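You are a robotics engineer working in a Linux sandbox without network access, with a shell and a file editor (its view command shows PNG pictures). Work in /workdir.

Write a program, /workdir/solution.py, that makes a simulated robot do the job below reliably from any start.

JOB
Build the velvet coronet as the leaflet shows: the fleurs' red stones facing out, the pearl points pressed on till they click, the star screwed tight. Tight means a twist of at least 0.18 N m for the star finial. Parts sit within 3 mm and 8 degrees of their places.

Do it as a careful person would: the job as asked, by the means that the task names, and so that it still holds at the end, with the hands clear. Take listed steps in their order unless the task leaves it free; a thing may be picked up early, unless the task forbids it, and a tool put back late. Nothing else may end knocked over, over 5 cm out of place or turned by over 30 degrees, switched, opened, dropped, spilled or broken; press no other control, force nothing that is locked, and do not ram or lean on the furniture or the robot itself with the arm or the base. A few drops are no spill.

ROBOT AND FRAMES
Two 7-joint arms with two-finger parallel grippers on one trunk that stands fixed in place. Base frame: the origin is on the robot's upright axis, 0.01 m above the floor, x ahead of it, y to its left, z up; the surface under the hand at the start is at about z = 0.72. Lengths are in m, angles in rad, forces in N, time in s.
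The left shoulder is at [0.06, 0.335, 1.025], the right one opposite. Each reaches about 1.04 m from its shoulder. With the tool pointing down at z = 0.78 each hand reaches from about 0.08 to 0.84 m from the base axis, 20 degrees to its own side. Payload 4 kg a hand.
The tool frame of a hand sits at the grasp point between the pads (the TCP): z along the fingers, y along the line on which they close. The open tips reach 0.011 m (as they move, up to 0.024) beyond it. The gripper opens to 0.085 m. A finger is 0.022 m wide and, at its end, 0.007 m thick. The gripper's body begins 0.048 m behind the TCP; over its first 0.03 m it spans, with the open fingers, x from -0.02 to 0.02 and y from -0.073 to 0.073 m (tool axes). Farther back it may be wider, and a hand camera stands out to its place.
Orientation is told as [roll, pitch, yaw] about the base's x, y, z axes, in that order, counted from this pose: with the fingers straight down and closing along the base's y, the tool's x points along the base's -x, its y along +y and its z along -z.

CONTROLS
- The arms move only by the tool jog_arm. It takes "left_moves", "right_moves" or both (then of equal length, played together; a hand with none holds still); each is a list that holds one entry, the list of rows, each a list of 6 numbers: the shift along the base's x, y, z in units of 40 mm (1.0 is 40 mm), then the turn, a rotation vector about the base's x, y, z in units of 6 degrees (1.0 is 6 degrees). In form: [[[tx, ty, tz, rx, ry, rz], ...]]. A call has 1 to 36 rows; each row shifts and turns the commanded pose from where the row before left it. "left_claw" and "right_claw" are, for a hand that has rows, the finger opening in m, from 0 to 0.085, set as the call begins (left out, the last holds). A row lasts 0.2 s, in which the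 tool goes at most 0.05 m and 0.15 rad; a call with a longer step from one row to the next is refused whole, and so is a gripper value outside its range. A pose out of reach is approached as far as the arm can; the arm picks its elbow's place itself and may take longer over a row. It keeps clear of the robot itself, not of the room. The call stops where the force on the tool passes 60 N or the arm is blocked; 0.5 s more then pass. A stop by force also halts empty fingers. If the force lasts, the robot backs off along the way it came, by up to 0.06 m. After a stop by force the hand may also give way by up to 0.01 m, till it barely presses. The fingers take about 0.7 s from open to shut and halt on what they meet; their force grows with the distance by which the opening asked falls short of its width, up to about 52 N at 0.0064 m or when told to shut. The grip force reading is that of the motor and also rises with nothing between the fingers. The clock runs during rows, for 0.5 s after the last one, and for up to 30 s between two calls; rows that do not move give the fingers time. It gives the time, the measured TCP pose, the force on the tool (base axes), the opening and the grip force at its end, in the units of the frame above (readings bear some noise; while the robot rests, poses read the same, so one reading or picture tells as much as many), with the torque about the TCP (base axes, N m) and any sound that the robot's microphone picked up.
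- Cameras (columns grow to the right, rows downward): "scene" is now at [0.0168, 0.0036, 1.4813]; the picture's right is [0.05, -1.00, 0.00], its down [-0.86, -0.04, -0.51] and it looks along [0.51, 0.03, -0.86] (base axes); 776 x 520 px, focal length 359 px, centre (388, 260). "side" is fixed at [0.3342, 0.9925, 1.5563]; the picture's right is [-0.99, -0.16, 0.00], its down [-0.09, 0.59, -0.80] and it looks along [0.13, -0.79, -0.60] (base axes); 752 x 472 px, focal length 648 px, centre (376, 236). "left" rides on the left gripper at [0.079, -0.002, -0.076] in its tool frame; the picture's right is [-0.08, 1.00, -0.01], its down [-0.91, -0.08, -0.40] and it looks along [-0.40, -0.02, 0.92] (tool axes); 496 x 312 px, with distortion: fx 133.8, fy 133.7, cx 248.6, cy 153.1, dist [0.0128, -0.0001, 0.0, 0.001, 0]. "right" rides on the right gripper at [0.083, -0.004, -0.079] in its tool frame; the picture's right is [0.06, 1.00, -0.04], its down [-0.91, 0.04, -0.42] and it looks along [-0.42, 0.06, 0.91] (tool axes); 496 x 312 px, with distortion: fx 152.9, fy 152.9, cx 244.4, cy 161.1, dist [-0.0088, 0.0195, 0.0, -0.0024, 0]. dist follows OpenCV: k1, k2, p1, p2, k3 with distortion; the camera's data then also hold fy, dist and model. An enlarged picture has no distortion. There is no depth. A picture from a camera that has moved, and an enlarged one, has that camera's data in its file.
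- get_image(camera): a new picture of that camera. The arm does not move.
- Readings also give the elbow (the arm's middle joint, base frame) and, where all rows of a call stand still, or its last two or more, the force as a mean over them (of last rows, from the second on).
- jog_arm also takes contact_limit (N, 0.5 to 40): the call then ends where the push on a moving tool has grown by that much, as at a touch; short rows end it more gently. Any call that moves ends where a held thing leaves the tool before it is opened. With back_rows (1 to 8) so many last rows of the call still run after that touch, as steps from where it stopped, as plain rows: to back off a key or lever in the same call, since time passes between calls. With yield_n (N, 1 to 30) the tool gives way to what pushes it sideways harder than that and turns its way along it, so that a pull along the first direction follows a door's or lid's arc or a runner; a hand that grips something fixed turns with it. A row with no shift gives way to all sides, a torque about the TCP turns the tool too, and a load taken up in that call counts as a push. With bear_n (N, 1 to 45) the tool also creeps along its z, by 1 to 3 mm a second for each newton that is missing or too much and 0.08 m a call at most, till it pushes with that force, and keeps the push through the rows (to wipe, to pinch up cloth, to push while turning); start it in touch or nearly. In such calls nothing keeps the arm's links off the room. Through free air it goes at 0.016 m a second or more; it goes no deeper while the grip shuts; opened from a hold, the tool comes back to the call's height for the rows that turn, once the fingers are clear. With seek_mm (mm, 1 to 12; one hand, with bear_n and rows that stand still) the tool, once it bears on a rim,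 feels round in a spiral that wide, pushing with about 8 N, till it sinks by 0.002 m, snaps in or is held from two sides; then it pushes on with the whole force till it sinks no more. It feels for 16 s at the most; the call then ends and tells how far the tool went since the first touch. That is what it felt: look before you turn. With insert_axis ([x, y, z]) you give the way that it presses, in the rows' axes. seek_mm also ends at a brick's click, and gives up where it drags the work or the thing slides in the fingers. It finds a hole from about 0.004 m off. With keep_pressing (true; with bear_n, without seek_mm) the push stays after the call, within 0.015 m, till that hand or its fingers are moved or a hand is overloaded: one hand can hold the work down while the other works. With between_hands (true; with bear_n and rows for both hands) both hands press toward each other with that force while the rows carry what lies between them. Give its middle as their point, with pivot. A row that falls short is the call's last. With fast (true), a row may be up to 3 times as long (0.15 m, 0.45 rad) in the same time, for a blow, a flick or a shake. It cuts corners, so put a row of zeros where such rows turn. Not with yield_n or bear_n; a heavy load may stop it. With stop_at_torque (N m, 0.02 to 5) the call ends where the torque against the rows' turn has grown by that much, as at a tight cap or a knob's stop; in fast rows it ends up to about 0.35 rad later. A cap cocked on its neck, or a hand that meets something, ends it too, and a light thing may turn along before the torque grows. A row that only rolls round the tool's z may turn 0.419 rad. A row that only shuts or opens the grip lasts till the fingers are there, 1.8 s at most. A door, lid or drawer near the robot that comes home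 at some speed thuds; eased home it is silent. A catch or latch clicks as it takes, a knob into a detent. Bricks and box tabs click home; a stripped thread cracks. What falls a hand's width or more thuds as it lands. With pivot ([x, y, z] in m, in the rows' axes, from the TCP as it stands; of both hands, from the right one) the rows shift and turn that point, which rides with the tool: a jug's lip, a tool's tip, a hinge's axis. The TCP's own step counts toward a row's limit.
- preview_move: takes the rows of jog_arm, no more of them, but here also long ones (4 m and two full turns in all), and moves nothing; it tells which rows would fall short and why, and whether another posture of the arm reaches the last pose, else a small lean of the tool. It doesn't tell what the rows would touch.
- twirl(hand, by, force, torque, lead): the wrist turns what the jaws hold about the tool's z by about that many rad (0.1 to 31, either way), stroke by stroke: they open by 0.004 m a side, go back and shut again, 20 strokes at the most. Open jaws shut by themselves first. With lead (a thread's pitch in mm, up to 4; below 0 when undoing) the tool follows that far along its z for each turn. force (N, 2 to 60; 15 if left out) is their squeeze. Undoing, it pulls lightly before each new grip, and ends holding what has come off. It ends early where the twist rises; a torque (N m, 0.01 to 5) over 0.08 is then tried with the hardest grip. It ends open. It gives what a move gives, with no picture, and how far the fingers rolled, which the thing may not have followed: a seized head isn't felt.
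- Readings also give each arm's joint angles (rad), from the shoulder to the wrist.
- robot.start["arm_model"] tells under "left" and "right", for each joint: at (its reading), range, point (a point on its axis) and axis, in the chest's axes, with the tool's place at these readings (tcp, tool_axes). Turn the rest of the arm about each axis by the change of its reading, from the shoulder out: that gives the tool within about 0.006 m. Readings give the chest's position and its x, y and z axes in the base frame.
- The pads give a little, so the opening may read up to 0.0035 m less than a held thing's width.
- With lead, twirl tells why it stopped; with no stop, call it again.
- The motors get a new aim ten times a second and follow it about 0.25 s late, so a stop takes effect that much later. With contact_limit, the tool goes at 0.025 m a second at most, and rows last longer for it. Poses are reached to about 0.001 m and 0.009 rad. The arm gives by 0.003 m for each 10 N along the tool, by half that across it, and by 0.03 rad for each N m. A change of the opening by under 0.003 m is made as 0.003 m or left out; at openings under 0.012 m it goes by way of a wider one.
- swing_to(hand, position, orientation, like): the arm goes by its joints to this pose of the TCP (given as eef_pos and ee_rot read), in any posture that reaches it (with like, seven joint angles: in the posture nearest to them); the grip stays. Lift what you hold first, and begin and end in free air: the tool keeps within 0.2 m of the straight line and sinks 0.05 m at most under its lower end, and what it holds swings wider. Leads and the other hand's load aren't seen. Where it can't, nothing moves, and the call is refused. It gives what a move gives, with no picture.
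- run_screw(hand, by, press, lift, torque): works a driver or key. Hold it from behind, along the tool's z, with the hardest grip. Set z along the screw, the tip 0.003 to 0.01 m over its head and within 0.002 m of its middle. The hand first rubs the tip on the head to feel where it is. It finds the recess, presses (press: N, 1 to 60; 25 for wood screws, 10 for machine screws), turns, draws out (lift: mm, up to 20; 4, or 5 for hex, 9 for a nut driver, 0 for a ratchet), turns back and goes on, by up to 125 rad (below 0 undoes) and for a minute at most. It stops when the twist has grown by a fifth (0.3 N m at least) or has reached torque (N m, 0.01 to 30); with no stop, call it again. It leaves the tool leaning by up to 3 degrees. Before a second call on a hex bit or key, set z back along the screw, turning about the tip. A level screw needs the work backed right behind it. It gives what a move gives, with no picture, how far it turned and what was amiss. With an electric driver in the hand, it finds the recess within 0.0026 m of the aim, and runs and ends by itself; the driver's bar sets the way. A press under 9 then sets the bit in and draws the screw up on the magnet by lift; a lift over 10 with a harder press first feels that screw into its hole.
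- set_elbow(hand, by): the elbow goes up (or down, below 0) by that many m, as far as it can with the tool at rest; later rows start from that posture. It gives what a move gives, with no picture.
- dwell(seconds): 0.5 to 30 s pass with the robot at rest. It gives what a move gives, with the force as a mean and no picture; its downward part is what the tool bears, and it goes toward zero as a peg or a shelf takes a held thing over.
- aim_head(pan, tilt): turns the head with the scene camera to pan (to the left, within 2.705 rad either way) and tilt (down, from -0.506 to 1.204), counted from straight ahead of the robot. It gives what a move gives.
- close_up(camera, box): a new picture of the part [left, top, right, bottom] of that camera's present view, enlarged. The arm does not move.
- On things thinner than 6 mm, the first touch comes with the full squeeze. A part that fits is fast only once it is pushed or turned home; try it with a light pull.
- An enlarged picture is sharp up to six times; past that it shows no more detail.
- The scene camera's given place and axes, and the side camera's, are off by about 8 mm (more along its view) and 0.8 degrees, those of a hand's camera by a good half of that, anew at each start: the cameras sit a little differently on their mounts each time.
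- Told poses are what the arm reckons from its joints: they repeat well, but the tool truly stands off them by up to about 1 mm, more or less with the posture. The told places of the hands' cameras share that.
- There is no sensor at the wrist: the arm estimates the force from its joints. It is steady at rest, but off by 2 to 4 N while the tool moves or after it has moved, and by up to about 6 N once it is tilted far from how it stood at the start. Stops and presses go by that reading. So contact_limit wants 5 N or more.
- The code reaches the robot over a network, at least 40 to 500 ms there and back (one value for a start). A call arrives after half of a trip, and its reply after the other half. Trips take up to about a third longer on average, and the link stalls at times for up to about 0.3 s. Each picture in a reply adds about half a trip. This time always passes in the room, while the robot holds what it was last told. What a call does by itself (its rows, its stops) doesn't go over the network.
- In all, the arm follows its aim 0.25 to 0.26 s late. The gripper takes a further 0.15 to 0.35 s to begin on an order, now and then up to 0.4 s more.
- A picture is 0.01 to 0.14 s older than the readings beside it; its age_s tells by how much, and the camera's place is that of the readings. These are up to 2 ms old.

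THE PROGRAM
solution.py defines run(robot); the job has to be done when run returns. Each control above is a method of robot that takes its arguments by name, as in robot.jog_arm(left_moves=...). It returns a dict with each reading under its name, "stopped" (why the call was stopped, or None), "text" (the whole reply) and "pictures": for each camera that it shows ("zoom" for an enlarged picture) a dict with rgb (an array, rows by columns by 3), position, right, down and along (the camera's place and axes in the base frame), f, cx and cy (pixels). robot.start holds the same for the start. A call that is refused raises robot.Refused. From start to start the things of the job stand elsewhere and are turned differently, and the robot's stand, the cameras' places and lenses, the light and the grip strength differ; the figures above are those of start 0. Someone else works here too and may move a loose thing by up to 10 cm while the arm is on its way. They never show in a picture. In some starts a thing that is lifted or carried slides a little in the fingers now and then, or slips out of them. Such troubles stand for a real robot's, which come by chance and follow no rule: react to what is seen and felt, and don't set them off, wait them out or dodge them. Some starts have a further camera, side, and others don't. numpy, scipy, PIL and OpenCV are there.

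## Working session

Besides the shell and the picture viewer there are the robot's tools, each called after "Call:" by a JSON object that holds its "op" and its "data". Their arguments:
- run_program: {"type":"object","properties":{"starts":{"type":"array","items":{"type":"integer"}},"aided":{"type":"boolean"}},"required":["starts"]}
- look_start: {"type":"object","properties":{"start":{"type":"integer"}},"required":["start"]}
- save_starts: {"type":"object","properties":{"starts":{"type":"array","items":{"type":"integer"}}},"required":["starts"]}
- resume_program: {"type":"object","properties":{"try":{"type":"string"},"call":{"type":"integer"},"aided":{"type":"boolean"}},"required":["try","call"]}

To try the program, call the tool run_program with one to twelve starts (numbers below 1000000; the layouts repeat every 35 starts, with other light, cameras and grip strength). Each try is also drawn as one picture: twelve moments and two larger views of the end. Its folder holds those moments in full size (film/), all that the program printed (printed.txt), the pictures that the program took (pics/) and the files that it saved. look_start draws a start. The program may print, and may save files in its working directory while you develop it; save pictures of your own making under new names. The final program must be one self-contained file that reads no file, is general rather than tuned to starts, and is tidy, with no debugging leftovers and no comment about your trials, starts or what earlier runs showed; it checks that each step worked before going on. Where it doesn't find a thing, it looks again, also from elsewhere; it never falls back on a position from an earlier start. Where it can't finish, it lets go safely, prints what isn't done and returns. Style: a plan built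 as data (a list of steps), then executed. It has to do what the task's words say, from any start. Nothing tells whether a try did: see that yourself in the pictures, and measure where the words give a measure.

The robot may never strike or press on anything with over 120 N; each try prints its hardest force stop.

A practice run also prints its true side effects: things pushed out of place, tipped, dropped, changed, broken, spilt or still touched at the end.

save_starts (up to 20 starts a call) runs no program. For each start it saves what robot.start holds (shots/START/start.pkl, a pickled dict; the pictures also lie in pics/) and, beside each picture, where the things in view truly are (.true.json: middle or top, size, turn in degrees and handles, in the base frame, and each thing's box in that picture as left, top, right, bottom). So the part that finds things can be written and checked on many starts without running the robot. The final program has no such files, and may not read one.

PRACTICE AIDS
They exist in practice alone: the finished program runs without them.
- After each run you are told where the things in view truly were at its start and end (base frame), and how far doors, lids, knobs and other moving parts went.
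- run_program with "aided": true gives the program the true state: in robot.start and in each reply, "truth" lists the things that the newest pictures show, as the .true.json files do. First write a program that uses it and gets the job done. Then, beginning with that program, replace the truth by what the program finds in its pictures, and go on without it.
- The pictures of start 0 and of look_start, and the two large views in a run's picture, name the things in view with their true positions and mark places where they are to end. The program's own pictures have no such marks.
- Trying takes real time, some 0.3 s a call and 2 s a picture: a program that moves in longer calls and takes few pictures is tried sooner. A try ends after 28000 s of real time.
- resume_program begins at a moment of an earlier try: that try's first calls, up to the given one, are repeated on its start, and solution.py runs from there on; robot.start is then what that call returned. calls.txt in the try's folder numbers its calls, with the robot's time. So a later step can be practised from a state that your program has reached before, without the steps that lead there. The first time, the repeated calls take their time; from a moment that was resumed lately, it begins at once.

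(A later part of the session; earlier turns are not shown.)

```bash
cd /workdir && cat src/f_bench.py src/g_motion.py src/j_plan.py
```

```text
# ---------------------------------------------------------------- what stands where

BOX_CORNERS = np.array(list(itertools.product((0, 1), repeat=3)))


class Thing:
    """A thing whose pose is kept in the frame of what carries it: an arm, the band, or else the base."""

    def __init__(self, kind, frame=None):
        self.kind, self.local, self.carrier = kind, frame, None

    @property
    def known(self):
        return self.local is not None

    @property
    def pose(self):
        return self.carrier.pose @ self.local if self.carrier else self.local

    @property
    def position(self):
        return self.pose[:3, 3]

    def put(self, frame, carrier=None):
        self.local, self.carrier = inverse(carrier.pose) @ frame if carrier else frame, carrier

    def solids(self):
        return placed(self.pose, self.kind.model)

    def surroundings(self, margin):
        """The corners of a box round the thing."""
        span = np.array([self.kind.corners.min(0) - margin, self.kind.corners.max(0) + margin])
        return apply(self.pose, span[BOX_CORNERS, range(3)])


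def near(boxes, frame, cloud, within):
    """The points of a cloud (rows of x, y and z) that may lie within a distance of the boxes, in the boxes' frame."""
    back = inverse(frame).astype(np.float32)
    cloud = back[:3, :3] @ cloud + back[:3, 3:]
    low, high = (boxes[:, 0].min(0) - within).tolist(), (boxes[:, 1].max(0) + within).tolist()
    return cloud.compress(np.all([(a < row) & (row < b) for a, row, b in zip(low, cloud, high)], axis=0), axis=1)


def gap(boxes, cloud, most):
    """The least distance, along any axis, from boxes to a cloud; below zero for a point inside."""
    middles, halves = (np.float32(0.5 * (boxes[:, 1] + side * boxes[:, 0])).T[..., None] for side in (1, -1))
    return float((abs(cloud[:, None] - middles) - halves).max(0).min(initial=most))


def cloud_of(*points):
    return np.ascontiguousarray(np.concatenate(points).T, np.float32)


@lru_cache(maxsize=None)
def hand_cloud(millimetres):
    return surface([block(*box.T, "robot") for box in hand_boxes(millimetres * MM, millimetres * MM)], 7 * MM)


class Bench:
    """The band, the board, the parts and the furniture round them."""

    def __init__(self, band, board, size, names=()):
        self.size, self.mm = size, size * MM
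        self.band = Thing(Kind("band", band_model(), size, 4, centred=False, grain=4), band)
        self.board = Thing(Kind("board", felt_model(), size, 2, centred=False), board)
        self.stands = Kind("stands", stands_model(), size, centred=False, grain=3)
        corners = np.array([(1, 1), (1, -1), (-1, -1), (-1, 1), (1, 1)]) * FELT * self.mm
        edge = np.concatenate([np.linspace(a, b, int(length(b - a) / (3 * MM))) for a, b in zip(corners, corners[1:])])
        self.board_cloud = np.r_[self.stands.cloud, np.c_[edge, np.zeros(len(edge))]]
        self.leaflet, self.table, self.furniture = None, None, np.zeros((0, 3))
        self.kinds = catalogue(size) if names else {}
        self.parts = [Thing(self.kinds[name]) for name in names]

    def furnish(self, leaflet, table):
        self.leaflet, self.table = leaflet, table
        rack = block((13, 48), (-5, 290), (-20, 236), "steel")
        self.furniture = np.r_[apply(table, surface([rack], 6) * MM),
                               apply(leaflet.pose @ shift(y=-5 * MM), leaflet.kind.cloud)]

    def loose(self, name=None):
        return [part for part in self.parts if not part.carrier and name in (None, part.kind.name)]

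    def known(self, *but):
        return [thing for thing in (self.band, *self.parts) if thing.known and thing not in but]

    def missing(self, kind):
        return [part for part in self.parts if part.kind is kind and not part.known]

    def homes(self, kind):
        """The poses that a kind of part can have in the board's narrow stands."""
        return [self.board.pose @ shift(x * self.mm, y * self.mm, kind.half) @ turn(z=side * np.pi / 2)
                for x, y in FLEUR_STANDS for side in (-1, 1) if kind.name == "fleur"]

    def on_table(self, points):
        x, y, _ = apply(inverse(self.table), points).T / MM
        across, back, _ = apply(inverse(self.leaflet.pose), points).T
        return (-TABLE[0] < x) & (x < 0) & (abs(y) < TABLE[1]) & ((back < 0) | (abs(across) > 0.21))

    def on_felt(self, points, margin=0.0):
        return np.all(abs(apply(inverse(self.board.pose), points)[..., :2]) < np.multiply(FELT, self.mm) + margin, -1)

    def level(self, points):
        """The height of the table, the felt or the band's floor under each point."""
        in_band = length((points - self.band.position)[..., :2]) < RIM * self.mm
        heights = np.where(in_band, BAND_FLOOR, np.where(self.on_felt(points), 0, -BOARD_THICKNESS))
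        return self.board.position[2] + self.mm * heights

    def obstacles(self, *but):
        """Points on all that a hand has to keep off."""
        return cloud_of(*(apply(thing.pose, thing.kind.cloud) for thing in self.known(*but)),
                        apply(self.board.pose, self.board_cloud), self.furniture)

    def headroom(self, boxes, tool):
        """How high the boxes stay above what is under them."""
        corners = apply(tool, boxes[:, BOX_CORNERS, range(3)])
        return (corners[..., 2] - self.level(corners)).min()

    def clearance(self, boxes, tool, obstacles):
        return min(gap(boxes, near(boxes, tool, obstacles, 0.04), 0.04), self.headroom(boxes, tool))


# ---------------------------------------------------------------- getting about

PARKING_JOINTS = [-0.8, 0.3, -0.8, 1.6, 0.2, 1.5, 1.2]


def parking(hand, yaw):
    return shift(0.38, 0.42 * SIDE[hand], 1.08) @ turn(z=yaw) @ DOWN


def swing_aside(arm):
    """Lifts an empty hand and takes it aside by the joints, into a good posture."""
    yaw = SIDE[arm.hand] * np.pi / 2
    spot = parking(arm.hand, yaw)[:3, 3]
    if arm.slide(shift(z=max(spot[2] - arm.pose[2, 3], 0)) @ arm.pose, 0.03, contact_limit=15):
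        raise Trouble(f"the {arm.hand} hand has no free way")
    arm.rig.call("swing_to", hand=arm.hand, position=spot.tolist(), orientation=[0, 0, yaw], like=PARKING_JOINTS)
    arm.aim = arm.pose


def state_of(tool):
    """A tool's position, its tilt about x and y, and its yaw."""
    tilt = unit(np.cross((0, 0, -1), tool[:3, 2])) * np.arccos(np.clip(-tool[2, 2], -1, 1))
    level = turn(*-tilt) @ tool @ DOWN
    return np.r_[tool[:3, 3], tilt[:2], np.arctan2(level[1, 0], level[0, 0])]


def tool_at(state):
    return pose(state[:3]) @ turn(state[3], state[4]) @ turn(z=state[5]) @ DOWN


def sweep(way):
    """How far any point of the hand goes, at most, in this change of state."""
    return length(way[:3]) + 0.2 * length(way[3:5]) + 0.11 * abs(way[5])


def path_along(route):
    """Tool poses a row apart along a list of states, with a pause at each."""
    path = []
    for start, end in zip(route, route[1:]):
        way = end - start
        count = np.ceil(max(length(way[:3]) / 0.035, (length(way[3:5]) + abs(way[5])) / 0.145))
        if count:
            path += [tool_at(start + way * min(row / count, 1)) for row in np.arange(1, count + 2)]
    return path or [tool_at(route[-1])]


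def strain(hand, tools):
    """How awkward these tool poses are for an arm; infinite out of its reach."""
    arm = Posture(hand, tools)
    tilt = np.arccos(np.clip(-tools[..., 2, 2], -1, 1))
    cost = (tilt / 0.5 + 2 * ramp(arm.stretch, 0.68, 0.72) + ramp(arm.stretch, 0.38, 0.28)
            + 2 * np.maximum(ramp(arm.bend, 0.5, 0.2), ramp(abs(arm.swing), 1.3, 2.1))
            + 1.5 * ramp(abs(arm.roll), 2.2, MOST_ROLL))
    possible = ((arm.stretch < 0.72) & (arm.stretch > 0.28) & (arm.bend < 1.85) & (tilt < 56 * DEG)
                & (abs(arm.roll) < np.where(arm.sure, MOST_ROLL, 1.6)))
    return np.where(possible, cost, np.inf)


class Mover:
    """Takes the hands from place to place, clear of all that is known."""

    def __init__(self, rig, bench):
        self.rig, self.bench = rig, bench

    @staticmethod
    def boxes(arm, opening):
        boxes = hand_boxes(max(opening, arm.opening), min(opening, arm.opening))
        load = placed(arm.load.local, arm.load.kind.model) if arm.load else []
        return np.array([*boxes, *((solid.points.min(0), solid.points.max(0)) for solid in load)])

    def obstacles(self, arm):
        other = apply(arm.other.pose, hand_cloud(5 * int(arm.other.opening / (5 * MM) + 1)))
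        return np.c_[self.bench.obstacles(arm.load), cloud_of(other, *arm.other.links())]

    def routes(self, arm, goal):
        """Ways to the goal as lists of states, the short and low ones first. They turn the way that the wrist can."""
        start, end = state_of(arm.aim), state_of(goal)
        twists = Posture(arm.hand, np.array([tool_at(state) for state in np.linspace(start, end, 30)])).twist
        excess = np.unwrap(np.r_[arm.reading("joint angles")[[4, 6]].sum(), twists])[-1] - twists[-1]
        end[5] += SIDE[arm.hand] * excess
        hubs = apply(self.bench.board.pose, [(x, y, 0) for x in (-0.21, 0, 0.21) for y in (-0.12, 0)])
        lowest = min(start[2], end[2])
        routes = [[start, end]]
        for height in np.arange(lowest, max(lowest, self.bench.board.position[2] + 0.32) + 0.015, 0.015):
            up, over = (np.r_[state[:2], max(state[2], height), state[3:]] for state in (start, end))
            routes.append([start, up, over, end])
            routes += [[start, up, np.r_[x, y, height, 0, 0, start[5]], np.r_[x, y, height, 0, 0, end[5]], over, end]
                       for x, y, _ in hubs]
        return sorted(routes, key=lambda route: length(np.diff(route, axis=0)[:, :3]).sum() + 0.01 * len(route))

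    @staticmethod
    def within_reach(arm, route):
        states = np.concatenate([np.linspace(a, b, 8) for a, b in zip(route, route[1:])])
        stretch = Posture(arm.hand, np.array([tool_at(state) for state in states])).stretch
        return 0.25 < stretch.min() and stretch.max() < max(0.726, *stretch[[0, -1]] + 2 * MM)

    def free_routes(self, arm, goal, opening):
        """The ways that keep a margin, which is smaller only over a tight spot at either end. Roomy ones come first."""
        boxes, obstacles, routes = self.boxes(arm, opening), self.obstacles(arm), self.routes(arm, goal)
        ends = [(state, self.bench.clearance(boxes, tool_at(state), obstacles) - 3 * MM)
                for state in (routes[0][0], routes[0][-1])]

        @lru_cache(maxsize=None)
        def is_free(start, end, margin, slope):
            way, done = np.subtract(end, start), 0
            while done < sweep(way):
                state = start + way * done / sweep(way)
                least = min(margin, *(room + slope * sweep((state - spot) * (1, 1, 0, 1, 1, 1)) for spot, room in ends))
                spare = self.bench.clearance(boxes, tool_at(state), obstacles) - least
                if spare < 0:
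                    return False
                done += spare + max(0.7 * least, 3 * MM)
            return True

        for terms, route in itertools.product(((12 * MM, 1), (5 * MM, 0.1)), routes):
            if all(is_free(tuple(a), tuple(b), *terms) for a, b in zip(route, route[1:])) and self.within_reach(arm, route):
                yield route

    def travel(self, arm, *goals, opening=None):
        """Takes the tool to the first of these poses to which there is a free way."""
        for goal in goals:
            routes = self.free_routes(arm, goal, arm.opening if opening is None else opening)
            samples = (route for index, route in enumerate(routes) if np.sqrt(index).is_integer())
            path = next(filter(arm.can_follow, map(path_along, samples)), None)
            if path and not arm.follow(path, opening):
                return
            arm.setbacks.append(goal)
        raise Trouble(f"the {arm.hand} hand has no free way")

    def park(self, arm):
        spots = np.array([parking(arm.hand, yaw * DEG) for yaw in range(0, 360, 30)])
        if length(arm.pose[:3, 3] - spots[0, :3, 3]) > 0.01:
            costs = 3 * strain(arm.hand, spots) + abs(Posture(arm.hand, spots).roll - arm.roll)
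            try:
                self.travel(arm, *spots[np.argsort(costs)[::3]])
            except Trouble:
                swing_aside(arm)

    def lookouts(self, arm, point, distance, aside=0.45):
        """Tool poses in free air from which the hand's camera sees a point past the fingers, easy ones first."""
        tilts = [(0, 0)] + [(0.4 * np.cos(a), 0.4 * np.sin(a)) for a in np.arange(8) * np.pi / 4]
        backs = [pose(-arm.camera.mount[:3, 3] - distance * unit(np.array([-0.1, side, 1]))) for side in (-aside, aside)]
        tools = np.array([tool_at(np.r_[point, tilt, yaw * DEG]) @ back
                          for tilt in tilts for yaw in range(0, 360, 45) for back in backs])
        costs = strain(arm.hand, tools)
        boxes, obstacles = self.boxes(arm, WIDE_OPEN), self.obstacles(arm)
        return [tools[index] for index in np.argsort(costs)
                if costs[index] < 2.2 and self.bench.clearance(boxes, tools[index], obstacles) > 0.03]

    def watch(self, holder):
        """Takes the other hand to where its camera sees this one's load from the side."""
        arm, part = holder.other, holder.load
        marks = apply(part.pose, part.kind.cloud[::len(part.kind.cloud) // 40])
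        blinds = holder.solids() + [solid for thing in self.bench.known(part, self.bench.band) for solid in thing.solids()]

        def cost(tool):
            eye = apply(tool, arm.camera.mount[:3, 3])
            hidden = np.min([solid.entry(eye, unit(marks - eye)) for solid in blinds], 0) < length(marks - eye)
            wrists = apply(tool, (0, 0, -WRIST)) - apply(holder.pose, (0, 0, -WRIST))
            return (strain(arm.hand, tool) + arm.wariness(tool) + 8 * hidden.mean() + 6 * length(eye - part.position)
                    + 5 * ramp(abs(unit(eye - part.position) @ holder.pose[:3, 1]), 0.75, 0)
                    + 6 * ramp(SIDE[arm.hand] * wrists[1], 0.2, 0))

        spots = [spot for distance in (0.22, 0.3, 0.4) for spot in self.lookouts(arm, part.position, distance, 0.95)]
        self.travel(arm, *sorted(spots, key=cost)[:6], arm.aim)


# ---------------------------------------------------------------- choosing hands and grips

DETOUR = {"fit": 0, "pass": 3, "shift": 10}


@dataclass
class Reach:
    """A way for an arm to hold a part that is at the pose frame, and how wide the fingers open there."""
    arm: Arm = None
    grip: Grip = None
    frame: np.ndarray = None
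    opening: float = 0
    cost: float = np.inf

    def __bool__(self):
        return bool(self.cost < np.inf)

    @property
    def tool(self):
        return self.frame @ self.grip.frame

    def plus(self, cost):
        return replace(self, cost=self.cost + cost)


def swept_boxes(width, margin):
    """The room that a hand needs to come at something so wide and shut on it."""
    return hand_boxes(width + 2 * margin, width) - [(0, 0, BACK_OFF), (0, 0, 0)]


def crowding(room):
    return np.interp(room / MM, (-1.5, 0, 1, 3, 7), (14, 5, 2, 0.6, 0), left=np.inf)


def cheapest(bounds, offer, best=Reach()):
    """The cheapest of the reaches that offer gives for the indices of an array of lower bounds on their costs."""
    for index in np.argsort(bounds, axis=None):
        if bounds.flat[index] >= best.cost - 0.3:
            break
        best = min(best, offer(*np.unravel_index(index, bounds.shape)), key=lambda reach: reach.cost)
    return best


def strains(arm, frames, grips):
    """The arm's strain for each of a part's poses and each grip."""
    return strain(arm.hand, np.array(frames)[:, None] @ np.array([grip.frame for grip in grips]))


class Planner:
    """Weighs the ways of getting one part to a seat, which it enters from a height above."""

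    def __init__(self, rig, bench, part, seat, height):
        self.arms, self.bench, self.kind = list(rig.arms.values()), bench, part.kind
        self.seats = np.array([seat @ twin for twin in part.kind.twins])
        self.hovers = shift(z=height) @ self.seats
        self.obstacles = bench.obstacles(part)
        self.fitting = [grip for grip in part.kind.grips if grip.use == "fit"]
        self.costs = {}

    def reach(self, arm, grip, frame, obstacles=None):
        """The reach with the opening that leaves most room; its cost is that of the crowding."""
        tool = frame @ grip.frame
        if (self.bench.headroom(hand_boxes(grip.width, grip.width), tool) < 0.2 * MM
                or strain(arm.hand, tool @ shift(z=-BACK_OFF)) == np.inf):
            return Reach()
        points = near(swept_boxes(grip.width, 7 * MM), tool, self.obstacles if obstacles is None else obstacles, 7 * MM)
        offers = []
        for margin in (7 * MM, 4 * MM, 2 * MM):
            boxes = swept_boxes(grip.width, margin)
            room = min(gap(boxes, points, 7 * MM), self.bench.headroom(boxes, tool) + 2 * MM, margin)
            offers.append(Reach(arm, grip, frame, grip.width + 2 * margin, crowding(room) + arm.wariness(tool)))
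            if room > 0.6 * margin:
                break
        return min(offers, key=lambda reach: reach.cost)

    def seat_strains(self, arm, grips):
        return np.maximum(strains(arm, self.seats, grips), strains(arm, self.hovers, grips))

    def seating(self, arm, grip):
        """The best way to seat the part with this grip."""
        bounds = self.seat_strains(arm, [grip])[:, 0] + (0 if grip.use == "fit" else np.inf)
        return cheapest(bounds, lambda twin: self.reach(arm, grip, self.seats[twin]).plus(bounds[twin]))

    def handing(self, arm, grip):
        """The best way for the other hand to take the part, in the air, from this grip."""
        if grip.use != "pass":
            return Reach()
        spots = apply(self.bench.board.pose, list(itertools.product((-0.2, 0.15, 0.22), (-0.07, 0), (0.09, 0.14))))
        facing = turn(z=-np.arctan2(grip.frame[1, 2], grip.frame[0, 2]))
        frames = np.array([pose(spot) @ turn(z=(yaw - 90 * SIDE[arm.hand]) * DEG) @ turn(y=lean * DEG) @ facing
                           for spot in spots for yaw in range(-45, 46, 15) for lean in (25, 35, 45, 55)])
        boxes, hand = hand_boxes(grip.width + 0.016, grip.width), hand_cloud(int(grip.width / MM))
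        own = strains(arm, frames, [grip])[:, 0] + 10 * (frames[:, 2, 3] - spots[0, 2])
        for index in np.flatnonzero(own < np.inf):
            own[index] += crowding(self.bench.clearance(boxes, frames[index] @ grip.frame, self.obstacles) - 0.015)
        later = self.seat_strains(arm.other, self.fitting).min(0)
        meeting = 0.5 * (own[:, None] + strains(arm.other, frames, self.fitting)) - 1
        meeting += [taking.cost for taking in self.fitting]

        def offer(frame, taking):
            obstacles = np.c_[self.obstacles, cloud_of(apply(frames[frame] @ grip.frame, hand))]
            reach = self.reach(arm.other, self.fitting[taking], frames[frame], obstacles)
            return reach and reach.plus(meeting[frame, taking] + self.onward(arm.other, reach.grip))

        few = meeting <= np.sort(meeting, axis=0)[5]
        return cheapest(np.where(few, meeting + later, np.inf), offer)

    def onward(self, arm, grip):
        """About what it costs to get the part from this grip into its seat."""
        held = inverse(grip.frame)[:3]
        axes = held[:, 2 if self.kind.folds > 1 else slice(1, 3)]
        key = (arm, grip.use, *np.rint(5 * axes).flat, *np.rint(held[:, 3] / (4 * MM)) * (grip.use == "fit"))
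        if key not in self.costs:
            self.costs[key] = min(self.seating(arm, grip).cost, DETOUR["pass"] + self.handing(arm, grip).cost)
        return min(self.costs[key], DETOUR["shift"])

    def picking_bounds(self, frames):
        """The cost of picking before crowding, and the least that can follow: by arm, pose and grip."""
        grips = self.kind.grips
        own = np.array([strains(arm, frames, grips) for arm in self.arms]) + [grip.cost for grip in grips]
        seating = np.array([self.seat_strains(arm, grips).min(0, keepdims=True) for arm in self.arms])
        detours = np.array([DETOUR[grip.use] for grip in grips])
        return own, np.where(detours, detours, np.minimum(seating, DETOUR["shift"]))

    def picking(self, frame):
        """The best way to pick the part up from this pose by one of its holds, counting all that must follow."""
        own, later = self.picking_bounds([frame])

        def offer(*index):
            arm, grip = self.arms[index[0]], self.kind.grips[index[2]]
            reach = self.reach(arm, grip, frame)
            return reach and reach.plus(own[index] + self.onward(arm, grip))

        return cheapest(own + later, offer)

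    def fetching(self, frame):
        """The best way to pick the part up, if need be with a grip that only gets it out of a tight spot."""
        best = self.picking(frame)
        if best.cost < DETOUR["shift"] + 1 or self.kind.radius > 0.04:
            return best
        foot = shift(*frame[:2, 3], apply(frame, self.kind.corners)[:, 2].min())
        leans = [shift(aside * MM, 0, height * MM) @ DOWN @ turn(x=roll * DEG) @ turn(y=pitch * DEG)
                 @ shift(x=11 * MM * np.sign(pitch))
                 for aside, height, roll, pitch in itertools.product(
                     range(-15, 16, 3), (1, 3, 7), (0, -12, 12), range(-50, 51, 10))]
        tips = np.concatenate([foot @ turn(z=yaw * DEG) @ leans for yaw in range(0, 360, 10)])
        bounds = DETOUR["shift"] + np.array([strain(arm.hand, tips @ shift(z=-tip(0.02))) for arm in self.arms])

        def offer(arm, index):
            grip = self.kind.grip("shift", inverse(frame) @ tips[index], 0)
            return self.reach(self.arms[arm], grip, frame).plus(bounds[arm, index] + grip.cost) if grip else Reach()

        return cheapest(bounds + 1, offer, best)

    def free_spots(self):
        """Places on the felt with room round them, the roomiest first."""
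        grid = itertools.product(np.arange(-0.27, 0.271, 0.01), np.arange(-0.1, 0.101, 0.01), (0,))
        spots = apply(self.bench.board.pose, list(grid))
        room = cKDTree(self.obstacles[:2].T).query(spots[:, :2])[0]
        chosen = []
        while not chosen or room.max() > self.kind.radius + 6 * MM:
            chosen.append(spots[room.argmax()])
            room[length(spots - chosen[-1]) < 0.05] = 0
        return chosen

    def laying(self, arm, grip, rests):
        """The best way to set the part down from this grip in one of these rests, so that it is easy to take afresh."""
        fingers = hand_boxes(grip.width, grip.width)[:, BOX_CORNERS, range(3)]
        rests = [shift(z=MM - min(apply(rest @ grip.frame, fingers)[..., 2].min(), 0)) @ rest for rest in rests]
        frames = [pose(spot) @ turn(z=yaw * DEG) @ rest for spot in self.free_spots() for yaw in range(0, 360, 45)
                  for rest in rests]
        drops = np.array([apply(frame, self.kind.corners)[:, 2].min() for frame in frames]) - self.bench.board.position[2]
        own = strains(arm, frames, [grip])[:, 0] + drops / MM
        bounds = own + np.add(*self.picking_bounds(frames)).min((0, 2))

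        def offer(index):
            reach = self.reach(arm, grip, frames[index])
            return reach and reach.plus(own[index] + min(self.picking(frames[index]).cost, 30))

        return cheapest(np.minimum(bounds + 2, own + 30), offer)
```

```bash
cd /workdir && cat src/i_sight.py dev/z_dev.py dev/z_trace.py dev/g1.py dev/st.py dev/r4.py; grep -n "def star_model" -A14 src/c_models.py
```

```text
# ---------------------------------------------------------------- finding the parts

CONVINCING = 0.17
FROM_AFAR = (3 * MM, 3 * MM, MM, 0.03, 0.03, 0.25)
FROM_NEAR = (3 * MM, 3 * MM, 3 * MM, 0.15, 0.15, 0.25)
IN_FINGERS = (3 * MM, 0.5 * MM, 3 * MM, 0.02, 0.2, 0.02)
IN_PLACE = (0.5 * MM, 0.5 * MM, 0.5 * MM, 0.015, 0.015, 0.015)


class Sight:
    """Keeps the bench's knowledge in step with what the cameras show."""

    def __init__(self, rig, bench):
        self.rig, self.bench = rig, bench
        self.mirages = []

    def screened(self, view, thing=None):
        """The view with all other known things as blinds."""
        view = copy.copy(view)
        view.blinds = view.blinds + placed(self.bench.board.pose, self.bench.stands.model)
        view.blinds += [solid for other in self.bench.known(thing) for solid in other.solids()]
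        return view

    def learn_grounds(self, view):
        bench = self.bench
        pixels = np.array(list(itertools.product(*(np.linspace(4, side - 5, 40) for side in view.size))))
        spots = view.on_level(pixels, bench.board.position[2])
        spots = spots[bench.on_table(spots) & self.screened(view).shows(spots)]
        view.learn_grounds(spots[~bench.on_felt(spots, 6 * MM)], spots[bench.on_felt(spots)],
                           apply(bench.board.pose, bench.board_cloud))
        return view

    def chart(self, view, frame, low, high, cell, sought=None):
        chart = Chart(view, frame, low, high, cell)
        for thing in self.bench.known(sought):
            chart.cover(thing.kind.model, thing.pose)
        return chart

    def settled(self, kind, frame, view):
        """The pose moved along the line of sight till the part rests on what is under it."""
        ray = frame[:3, 3] - view.pose[:3, 3]
        for _ in range(2):
            corners = apply(frame, kind.corners)
            frame = pose(ray / ray[2] * (self.bench.level(corners) - corners[:, 2]).max()) @ frame
        return frame

    @staticmethod
    def judged(kind, views, guess, doubt, axes=np.eye(4)):
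        """How convincingly the views show a part near a guessed pose, and its pose."""
        frame, result = fit_pose(kind.model, views, guess, doubt, doubt[0], 4, axes)
        matches = [match for view in views for match in paintwork(kind.model, view, frame)]
        return result.score * np.mean(matches or 0) * ramp(max(result.shares), 0, 0.4), frame

    def ranked(self, kind, views, guesses, doubt, count=2, axes=np.eye(4)):
        """The merits and poses that fits from these guesses lead to; the best few are jolted and fitted again."""
        found = sorted((self.judged(kind, views, guess, doubt, axes) for guess in guesses), key=first, reverse=True)
        jolts = [along(axes, side * six) for six in np.diag(doubt) for side in (-1, 1)
                 if six[:3].sum() > 2 * MM or six[3:].sum() > 0.1]
        for index in range(min(count, len(found))):
            merit = 0
            while found[index][0] > merit + 0.02:
                merit, frame = found[index]
                found[index] = max([found[index], *(self.judged(kind, views, moved(frame, jolt), doubt, axes)
                                                    for jolt in jolts)], key=first)
        return sorted(found, key=first, reverse=True)

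    def guesses(self, kind, chart, spots, reach, rests, count):
        """The likeliest poses round these spots of a chart, only a few in any one place."""
        starts = [shift(*spot) @ rest for spot in spots for rest in rests]
        found = [entry for start in starts
                 for entry in chart.slide(kind.outline(apply(inverse(start), chart.eye)), start, reach, 2)]
        chosen = []
        for _, frame in sorted(found, key=first, reverse=True):
            rivals = [other for other in chosen if length((other - frame)[:2, 3]) < 0.8 * kind.radius]
            new = len(rivals) < 3 and all(kind.error(other, frame)[1] > 25 * DEG for other in rivals)
            if new and self.bench.on_table(frame[:3, 3]):
                chosen.append(frame)
            if len(chosen) == count:
                break
        return [self.settled(kind, frame, chart.view) for frame in chosen]

    def claim(self, kind, chart, guesses):
        """Gives the best of these poses to the parts of that kind that are still missing."""
        view, missing = self.screened(chart.view), self.bench.missing(kind)
        for merit, frame in self.ranked(kind, [view], guesses, FROM_AFAR, len(missing) + 2):
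            doubts = sum(other is kind and length(spot - frame[:3, 3]) < 0.02 for other, spot in self.mirages)
            plausible = doubts < 2 and self.bench.on_table(frame[:3, 3]) and chart.openness(apply(frame, kind.cloud)) > 0.55
            if missing and merit > CONVINCING and plausible:
                missing.pop().put(self.settled(kind, frame, view))
                chart.cover(kind.model, frame)

    def is_gone(self, part, view):
        """Whether a part's place is in plain view, and the part is not there."""
        view = self.screened(view, part)
        return (view.shows(apply(part.pose, part.kind.cloud)).mean() > 0.6
                and self.judged(part.kind, [view], part.pose, FROM_AFAR)[0] < CONVINCING)

    def survey(self, view):
        """Finds the loose parts that a view of the bench shows, the large kinds first."""
        bench = self.bench
        for part in bench.loose():
            if part.known and self.is_gone(part, view):
                part.put(None)
        chart = self.chart(view, bench.board.pose, (-0.56, -0.3), (0.56, 0.38), 0.9 * MM)
        spots = np.array(list(itertools.product(np.linspace(-0.36, 0.36, 7), np.linspace(-0.165, 0.195, 4), (0,))))
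        spots = spots[view.shows(apply(bench.board.pose, spots))]
        for kind in bench.kinds.values():
            for rests in (kind.rests, kind.rests + kind.falls):
                if bench.missing(kind):
                    count = 3 * len(bench.missing(kind)) + 9
                    self.claim(kind, chart, self.guesses(kind, chart, spots, 0.062, rests, count) + bench.homes(kind))
            if bench.homes(kind):
                chart.cover(bench.stands.model, bench.board.pose)

    def inspect(self, part, views):
        """Finds a loose part in close views, or forgets its place if it is not there."""
        kind, span = part.kind, 1.8 * part.kind.radius + 0.03
        ground = shift(*part.position[:2], self.bench.level(part.position))
        charts = [self.chart(view, ground, [-span] * 2, [span] * 2, kind.radius / 35, part) for view in views]
        guesses = [part.pose, part.pose @ turn(z=np.pi)]
        guesses += [guess for chart in charts for guess in self.guesses(kind, chart, [(0, 0)], 0.025,
                                                                        kind.rests + kind.falls, 5)]
        found = [(merit - 3 * length(frame[:3, 3] - part.position), frame)
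                 for merit, frame in self.ranked(kind, [self.screened(view, part) for view in views], guesses, FROM_NEAR)
                 if all(length(frame[:3, 3] - other.position) > 9 * MM for other in self.bench.known(part))]
        merit, frame = max(found, key=first, default=(0, None))
        if merit < CONVINCING:
            self.mirages.append((kind, part.position))
        part.put(frame if merit >= CONVINCING else None)

    def confirm(self, part, views):
        """Refines a part's pose with one more view, the last, which must still show it there."""
        views = [self.screened(view, part) for view in views]
        frame = self.judged(part.kind, views, part.pose, FROM_NEAR)[1]
        if self.judged(part.kind, views[-1:], frame, IN_PLACE)[0] < 0.7 * CONVINCING:
            raise Trouble(f"the {part.kind.name} is no longer where it was")
        part.put(part.kind.nearest(frame, part.pose), part.carrier)

    def measure(self, arm, views):
        """Finds how the load sits in the fingers; a view from the side comes last."""
        part, kind = arm.load, arm.load.kind
        views = [self.screened(view, part) for view in views]
        plane = pose(part.position, views[-1].pose[:3, :3]) @ DOWN
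        chart = Chart(views[-1], plane, [-2 * kind.radius - 0.02] * 2, [2 * kind.radius + 0.02] * 2, kind.radius / 45)
        starts = [inverse(plane) @ moved(part.pose, along(arm.pose, (0, 0, 0, 0, pitch * DEG, 0)))
                  for pitch in range(-40, 41, 8)]
        found = sorted((chart.slide(kind.outline(apply(inverse(start), chart.eye)), start, 0.015)[0]
                        for start in starts), key=first, reverse=True)
        eye = views[-1].pose[:3, 3]
        guesses = [pose((frame[:3, 3] - eye) * ((part.position - frame[:3, 3]) @ arm.pose[:3, 1])
                        / ((frame[:3, 3] - eye) @ arm.pose[:3, 1])) @ frame for _, frame in found[:3]]
        usual = self.judged(kind, views, part.pose, np.multiply(IN_FINGERS, 0.6), arm.pose)
        slid = self.ranked(kind, views, guesses, IN_FINGERS, 1, arm.pose)[0]
        merit, frame = slid if slid[0] > 1.25 * usual[0] else usual
        if merit > 0.7 * CONVINCING:
            part.put(frame, arm)

    def follow_band(self, view):
        """Finds the band again, further afield if it is not where it was."""
        band, view = self.bench.band, self.screened(view, self.bench.band)
        frame, result = fit_pose(band.kind.model, [view], band.pose, upright(4 * MM, 1e-5, 0.05), 4 * MM)
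        far, score = find_band(band.kind, view, band.pose, 0.11, yaws=np.arange(-15, 16, 5) * DEG)
        if max(score, result.score) < 0.2:
            raise Trouble("the band cannot be made out")
        band.put(far if score > result.score else frame)

    def take_aim(self, arm):
        """Measures the load and the band against each other, with the cameras of both hands."""
        part, band = arm.load, self.bench.band
        cameras = arm.camera, arm.other.camera
        close = [camera.look(part.surroundings(8 * MM)) for camera in cameras]
        wide = [camera.look(apply(band.pose, band.kind.cloud * 1.1)) for camera in cameras]
        self.follow_band(wide[0])
        seen = fit_pose(band.kind.model, [self.screened(wide[1], band)], band.pose, upright(2 * MM, MM, 0.01), 3 * MM)[0]
        close[1].pose = band.pose @ inverse(seen) @ close[1].pose
        self.measure(arm, close)

    def sees_in_place(self, part, views):
        merit, frame = self.judged(part.kind, [self.screened(view, part) for view in views], part.pose, FROM_NEAR)
        distance, angle = part.kind.error(frame, part.pose)
        return merit > 1.2 * CONVINCING and distance < 5 * MM and angle < 10 * DEG


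# ---------------------------------------------------------------- DEV ONLY
import pickle, time, os, traceback
np.set_printoptions(precision=3, suppress=True, linewidth=200)
class Recorder:
    def __init__(s, robot):
        s._r=robot; s.start=robot.start; s.Refused=robot.Refused; s.log=[]; s.truth={}; s.wait=0
        s._note(robot.start)
    def _note(s,rep):
        if rep.get('truth'): s.truth=rep['truth']
    def __getattr__(s,name):
        if name.startswith('_'): raise AttributeError(name)
        def f(**a):
            t=time.time()
            try: rep=getattr(s._r,name)(**a)
            except s.Refused as e:
                s.log.append((name,a,str(e))); raise
            s.wait+=time.time()-t; rep=dict(rep,real=time.time()-t)
            s._note(rep); s.log.append((name,a,strip(rep))); return rep
        return f
def strip(rep):
    d=dict(rep); d['pictures']={k:{**p,'rgb':cv2.imencode('.png',p['rgb'],[cv2.IMWRITE_PNG_COMPRESSION,1])[1]} for k,p in rep.get('pictures',{}).items()}
    return d
_run=run
def run(robot):
    global REC
    REC=Recorder(robot); t=time.time()
    try: _run(REC)
    except Exception: print('CRASH',traceback.format_exc()[-900:])
    finally:
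        pickle.dump((strip(robot.start),REC.log),open('rec.pkl','wb'))
        pickle.dump(STATES,open('states.pkl','wb'))
        open('trace.txt','w').write('\n'.join(TRACE)+'\n')
        print('real %.0f wait %.0f cpu %.0f calls %d pics %d'%(time.time()-t,REC.wait,time.process_time(),len(REC.log),sum(n=='close_up' for n,_,_ in REC.log)))

import re as re_
TRACE=[]
def log(*a):
    r=globals().get('REC'); n=(r.i if 'i' in vars(r) else len(r.log)) if r else 0
    TRACE.append('[%d] '%n+' '.join('%.2f'%x if isinstance(x,(float,np.floating)) else '('+' '.join('%.1f'%v for v in x)+')' if isinstance(x,np.ndarray) else str(x) for x in a))
    if globals().get('ECHO'): print(TRACE[-1])
def spy(owner,name,after=None,before=None):
    if not isinstance(owner,dict) and isinstance(vars(owner)[name],staticmethod): setattr(owner,name,lambda s,*a,f0=getattr(owner,name):f0(*a))
    f=owner[name] if isinstance(owner,dict) else getattr(owner,name)
    def g(*a,**k):
        b=before(*a,**k) if before else None
        r=f(*a,**k)
        if after: after(r,b,*a,**k)
        return r
    if isinstance(owner,dict): owner[name]=g
    else: setattr(owner,name,g)
TN={'fleur':'gold fleur','dome':'velvet dome','collar':'gold collar','orb':'blue orb','star':'star finial','band':'coronet band'}
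def yaw_of(T): return float(np.degrees(np.arctan2(T[1,0],T[0,0])))
def tilt_of(T): return int(round(np.degrees(np.arccos(np.clip(T[2,2],-1,1)))))
U=np.array([1e3]*3+[1/DEG]*3)
def vs(p):
    if not p.known: return 'LOST'
    c=[t for t in (REC.truth or []) if t['name']==TN.get(p.kind.name,p.kind.name)]
    if not c: return 't%d'%tilt_of(p.pose)
    q=apply(p.pose,(p.kind.corners.min(0)+p.kind.corners.max(0))/2); t=min(c,key=lambda t:length(t['centre']-q))
    return 'e(%.1f %.1f %.1f)'%tuple((q-t['centre'])*1e3)+' t%d/%d'%(tilt_of(p.pose),t['tilt'])
def brd(b,p): return apply(inverse(b.board.pose),p.position)*1e3 if p.known else ''
def merit(S,p,views): return S.judged(p.kind,[S.screened(v,p) for v in views],p.pose,np.multiply(IN_PLACE,.6))[0] if p.known else 0.
def low(b,p):
    c=apply(p.pose,p.kind.corners); return float((c[:,2]-b.level(c)).min()*1e3)
def rs(r): return '%s %s tilt%d w%.0f open%.0f cost %.1f'%(r.arm.hand,r.grip.use,180-tilt_of(r.tool),r.grip.width*1e3,r.opening*1e3,r.cost)
def intool(arm,a,b): return along(inverse(arm.pose),difference(a,b))*U
_ti=Trouble.__init__
def _t(s,*a): _ti(s,*a); log('TROUBLE',*a)
Trouble.__init__=_t
spy(globals(),'take_bearings',lambda r,_,*a:log('bearings k',r[0].size*100,vs(r[0].band),'table',(difference(np.eye(4),inverse(r[0].board.pose)@r[0].table)*U)[[0,1,5]]))
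spy(Sight,'survey',lambda r,_,S,*a:log('survey',*[p.kind.name[:2]+':'+('%.0f,%.0f'%tuple(brd(S.bench,p)[:2]) if p.known else 'MISS') for p in S.bench.loose()]))
spy(Sight,'inspect',lambda r,_,S,p,views:log(' inspect',p.kind.name,brd(S.bench,p),merit(S,p,views),vs(p)))
spy(Sight,'confirm',lambda r,b,S,p,views:log(' confirm',difference(b,p.pose)*U,merit(S,p,views[-1:]),'low',low(S.bench,p),vs(p)),lambda S,p,v:p.pose)
#spy(Sight,'measure',lambda r,b,S,arm:log(' measure',intool(arm,b,arm.load.pose),merit(S,arm.load,[r]),vs(arm.load)),lambda S,arm:arm.load.pose)
spy(Sight,'take_aim',lambda r,b,S,arm:log(' aim',intool(arm,arm.pose@b[0],arm.load.pose),'band',(difference(b[1],S.bench.band.pose)*U)[[0,1,5]],vs(S.bench.band),'part',vs(arm.load)),lambda S,arm:(arm.load.local,S.bench.band.pose))
spy(Sight,'sees_in_place',lambda r,_,S,p,views:log(' inplace',r,*(lambda m,f:(m,difference(p.pose,f)*U))(*S.judged(p.kind,[S.screened(v,p) for v in views],p.pose,FROM_NEAR)),vs(p)))
spy(Fitter,'mount',None,lambda F,st:log('STEP',st,'clock',F.rig.readings['clock']))
spy(Fitter,'close_in',lambda r,_,F,re:log(' gripped',re.arm.opening*1e3,difference(re.tool,re.arm.pose)*U),lambda F,re:log(' close_in',rs(re)))
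spy(Fitter,'hand_over',None,lambda F,re:log(' hand_over',apply(inverse(F.bench.board.pose),re.frame[:3,3])*1e3))
spy(Planner,'laying',lambda re,_,P,*a:log(' laying',*((rs(re),apply(inverse(P.bench.board.pose),re.frame[:3,3])*1e3) if re else ['NONE'])))
spy(Fitter,'insert',lambda r,_,F,st,re:log(' inserted',difference(re.tool,re.arm.pose)*U,'F',re.arm.reading('force')),lambda F,st,re:log(' insert',rs(re)))
spy(Fitter,'twist',lambda r,b,F,arm,a,**k:log(' twist',a/DEG,'did',(b-yaw_of(arm.pose))%360,'z',(arm.load.position[2]-arm.load.kind.half-F.bench.band.position[2])/F.bench.mm,'yaw',(yaw_of(arm.load.pose)-yaw_of(F.bench.band.pose))%180,'T',float(arm.reading('ft_torque')[2]),'F',arm.reading('force'),'w',arm.opening*1e3,'j7',float(arm.reading('joint angles')[6])),lambda F,arm,*a,**k:yaw_of(arm.pose))
spy(Arm,'bear',lambda r,b,arm,f,*a:f>40 and log(' bear',difference(b,arm.pose)*U,'F',arm.reading('force')),lambda arm,*a:arm.pose)
spy(Rig,'call',lambda r,_,rig,c,**k:(r.get('stopped') or r.get('heard') or 'out of reach' in r['text'] or 'fall short' in r['text']) and log('  !',c,(r.get('stopped') or '').split(': ',1)[-1].split(';')[0].replace('the force on the tool changed by as much as was asked','touch')[:70],r.get('heard') or '',*[re_.sub(r'(, \d+)+','',l)[:160] for l in r['text'].split('\n') if 'reach' in l or 'short' in l]))
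STATES=[]
def note(tag,rig,b,**more):
    r=globals().get('REC'); n=(r.i if 'i' in vars(r) else len(r.log))
    nm=lambda c:None if c is None else getattr(c,'hand','band')
    for k,v in list(more.items()):
        if isinstance(v,Reach): more[k]=dict(arm=v.arm.hand,grip=vars(v.grip),frame=v.frame,opening=v.opening,cost=v.cost) if v.arm else None
    STATES.append(dict(n=n,tag=tag,band=b.band.pose,board=b.board.pose,size=b.size,leaflet=b.leaflet.pose,table=b.table,parts=[(p.local,nm(p.carrier)) for p in b.parts],
        readings={k:v for k,v in rig.readings.items() if k!='pictures'},arms={h:(a.offset,a.aim,b.parts.index(a.load) if a.load else None,a.grip and vars(a.grip)) for h,a in rig.arms.items()},
        cams={k:c.correction for k,c in rig.cameras.items()},**more))
spy(Planner,'fetching',lambda r,_,P,f:note('fetch',P.arms[0].rig,P.bench,reach=r,frame=f,seat=P.seats[0],kind=P.kind.name))
spy(Fitter,'close_in',None,lambda F,re:note('close_in',F.rig,F.bench,reach=re))
spy(Fitter,'insert',None,lambda F,st,re:note('insert',F.rig,F.bench,reach=re,step=PLAN.index(st)))
spy(Fitter,'mount',None,lambda F,st:note('mount',F.rig,F.bench,step=PLAN.index(st)))
spy(Mover,'travel',None,lambda M,arm,*g,opening=None:note('travel',M.rig,M.bench,hand=arm.hand,goals=g,opening=opening))
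for _n in ('inspect','confirm','sees_in_place'): spy(Sight,_n,None,lambda S,p,v,_n=_n:note(_n,S.rig,S.bench,part=S.bench.parts.index(p),views=[x.key for x in v]))
def _key(v,_,cam,*a):
    r=globals().get('REC'); v.key=(cam.name,(r.i if 'i' in vars(r) else len(r.log)),[s.points for s in v.blinds],v.pose)
spy(Camera,'look',_key)
from devlib import *
_g=Kind.grips_of
def g(K,h):
    G=[x for x in _g(K,h) if x]; w=np.array([x.width for x in G])*1e3
    n=(5 if h.approach is FROM_SIDE else max(K.folds,2))*(2*h.pitch//15+1)*len(h.pasts)*len(h.asides)*(1 if h.approach is FROM_TOP and not any(h.point[:2]) else 2)
    print(K.name,h.use,len(G),'/',n,np.percentile(w,[0,25,50,75,100]).round(1) if G else '','cost %.1f'%min([x.cost for x in G] or [9]))
    return G
Kind.grips_of=g
t=time.time(); catalogue(1); print(time.time()-t)
"""from st import *; S=states(run,tag); F,s=load(run,tag,n) (last state with that tag at or before call n)"""
from devlib import *
@lru_cache(None)
def rec(run): return pickle.load(open(f'/workdir/runs/{run}/rec.pkl','rb'))
@lru_cache(None)
def allstates(run): return pickle.load(open(f'/workdir/runs/{run}/states.pkl','rb'))
def states(run,tag): return [s for s in allstates(run) if s['tag']==tag]
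catalogue=lru_cache(None)(catalogue)
import devlib; devlib.catalogue=catalogue
class Dummy:
    class Refused(Exception): pass
def build(run,s):
    d=Dummy(); d.start=Replay.un(rec(run)[0]); rig=Rig(d); rig.readings.update(s['readings'])
    b=Bench(s['band'],s['board'],s['size'],NAMES if s['parts'] else ())
    b.furnish(Thing(Kind("leaflet", leaflet_model(), 1, centred=False, grain=8),s['leaflet']),s['table'])
    for p,(l,c) in zip(b.parts,s['parts']): p.local,p.carrier=l,b.band if c=='band' else rig.arms.get(c)
    for h,(o,aim,l,g) in s['arms'].items():
        a=rig.arms[h]; a.offset,a.aim,a.load,a.grip=o,aim,None if l is None else b.parts[l],g and Grip(**g)
    for k,c in s['cams'].items(): rig.cameras[k].correction=c
    F=Fitter.__new__(Fitter); F.rig,F.bench,F.sight,F.mover,F.seated=rig,b,Sight(rig,b),Mover(rig,b),{}
    s=dict(s)
    if s.get('reach'): r=s['reach']; s['reach']=Reach(rig.arms[r['arm']],Grip(**r['grip']),r['frame'],r['opening'],r['cost'])
    return F,s
def load(run,tag,n): return build(run,[s for s in states(run,tag) if s['n']<=n][-1])
def views_of(run,F,s,learn=True):
    V=[]
    for cam,n,bl,P in s['views']:
        v=View(Replay.un(rec(run)[1][n-1][2])['pictures']['zoom'],[Solid(p,'robot') for p in bl]); v.pose=P
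        V.append(F.sight.learn_grounds(v) if learn else v)
    return V
def tool_after(run,n,hand,offset=0):
    r=rec(run)[1][n-1][2]
    return pose(np.array(r[hand+'_eef_pos'])+offset,Rotation.from_euler('xyz',r[hand+'_ee_rot']).as_matrix())@DOWN
def tilt(T): return int(round(np.degrees(np.arccos(np.clip(-T[2,2],-1,1)))))
def rs(r): return '%s %s tilt%d w%.0f open%.0f cost %.1f'%(r.arm.hand,r.grip.use,tilt(r.tool),r.grip.width*1e3,r.opening*1e3,r.cost) if r and r.arm else 'NONE'
from st import *
run,n=sys.argv[1],int(sys.argv[2])
F,s=load(run,'travel',n); M=F.mover; arm=F.rig.arms[s['hand']]; goal=s['goals'][0]
opening=arm.opening if s['opening'] is None else s['opening']
boxes, obstacles = M.boxes(arm, opening), M.obstacles(arm); B=inverse(M.bench.board.pose)
print('call',s['n'],arm.hand,'from',state_of(arm.aim),'to',state_of(goal),'clear',[round(M.bench.clearance(boxes,t,obstacles),4) for t in (arm.aim,goal)],'open',arm.opening,opening)
print('board',state_of(B@arm.aim),state_of(B@goal))
for T in (arm.aim,goal): print({k:round(float(v),3) for k,v in vars(Posture(arm.hand,T)).items()})
print('joints',arm.reading('joint angles'))
R=M.routes(arm,goal); print(len(R),'reach',sum(M.within_reach(arm,r) for r in R),'free',len(list(M.free_routes(arm,goal,opening))))
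for T0 in (arm.aim,goal):
  for dz in range(0,150,15):
    T=shift(z=dz*MM)@T0; c=near(boxes,T,obstacles,.04); g=[gap(b[None],c,.04) for b in boxes]; print(dz,'%.1f'%(min(g)*1e3),np.argmin(g),end=' | ')
  print()
163:def star_model():
164-    point = plate([(0, -2), (0, 16.28), *both_sides([(4.48, 6.17)])], 2.64, "gold")
165-    return [*(placed(shift(z=20.6) @ turn(y=i * 72 * DEG), [point])[0] for i in range(5)),
166-            lathe([(7.41, 0), (7.41, 11.7), (5.5, 16)], "gold"), hole(3.2, 0)]
```

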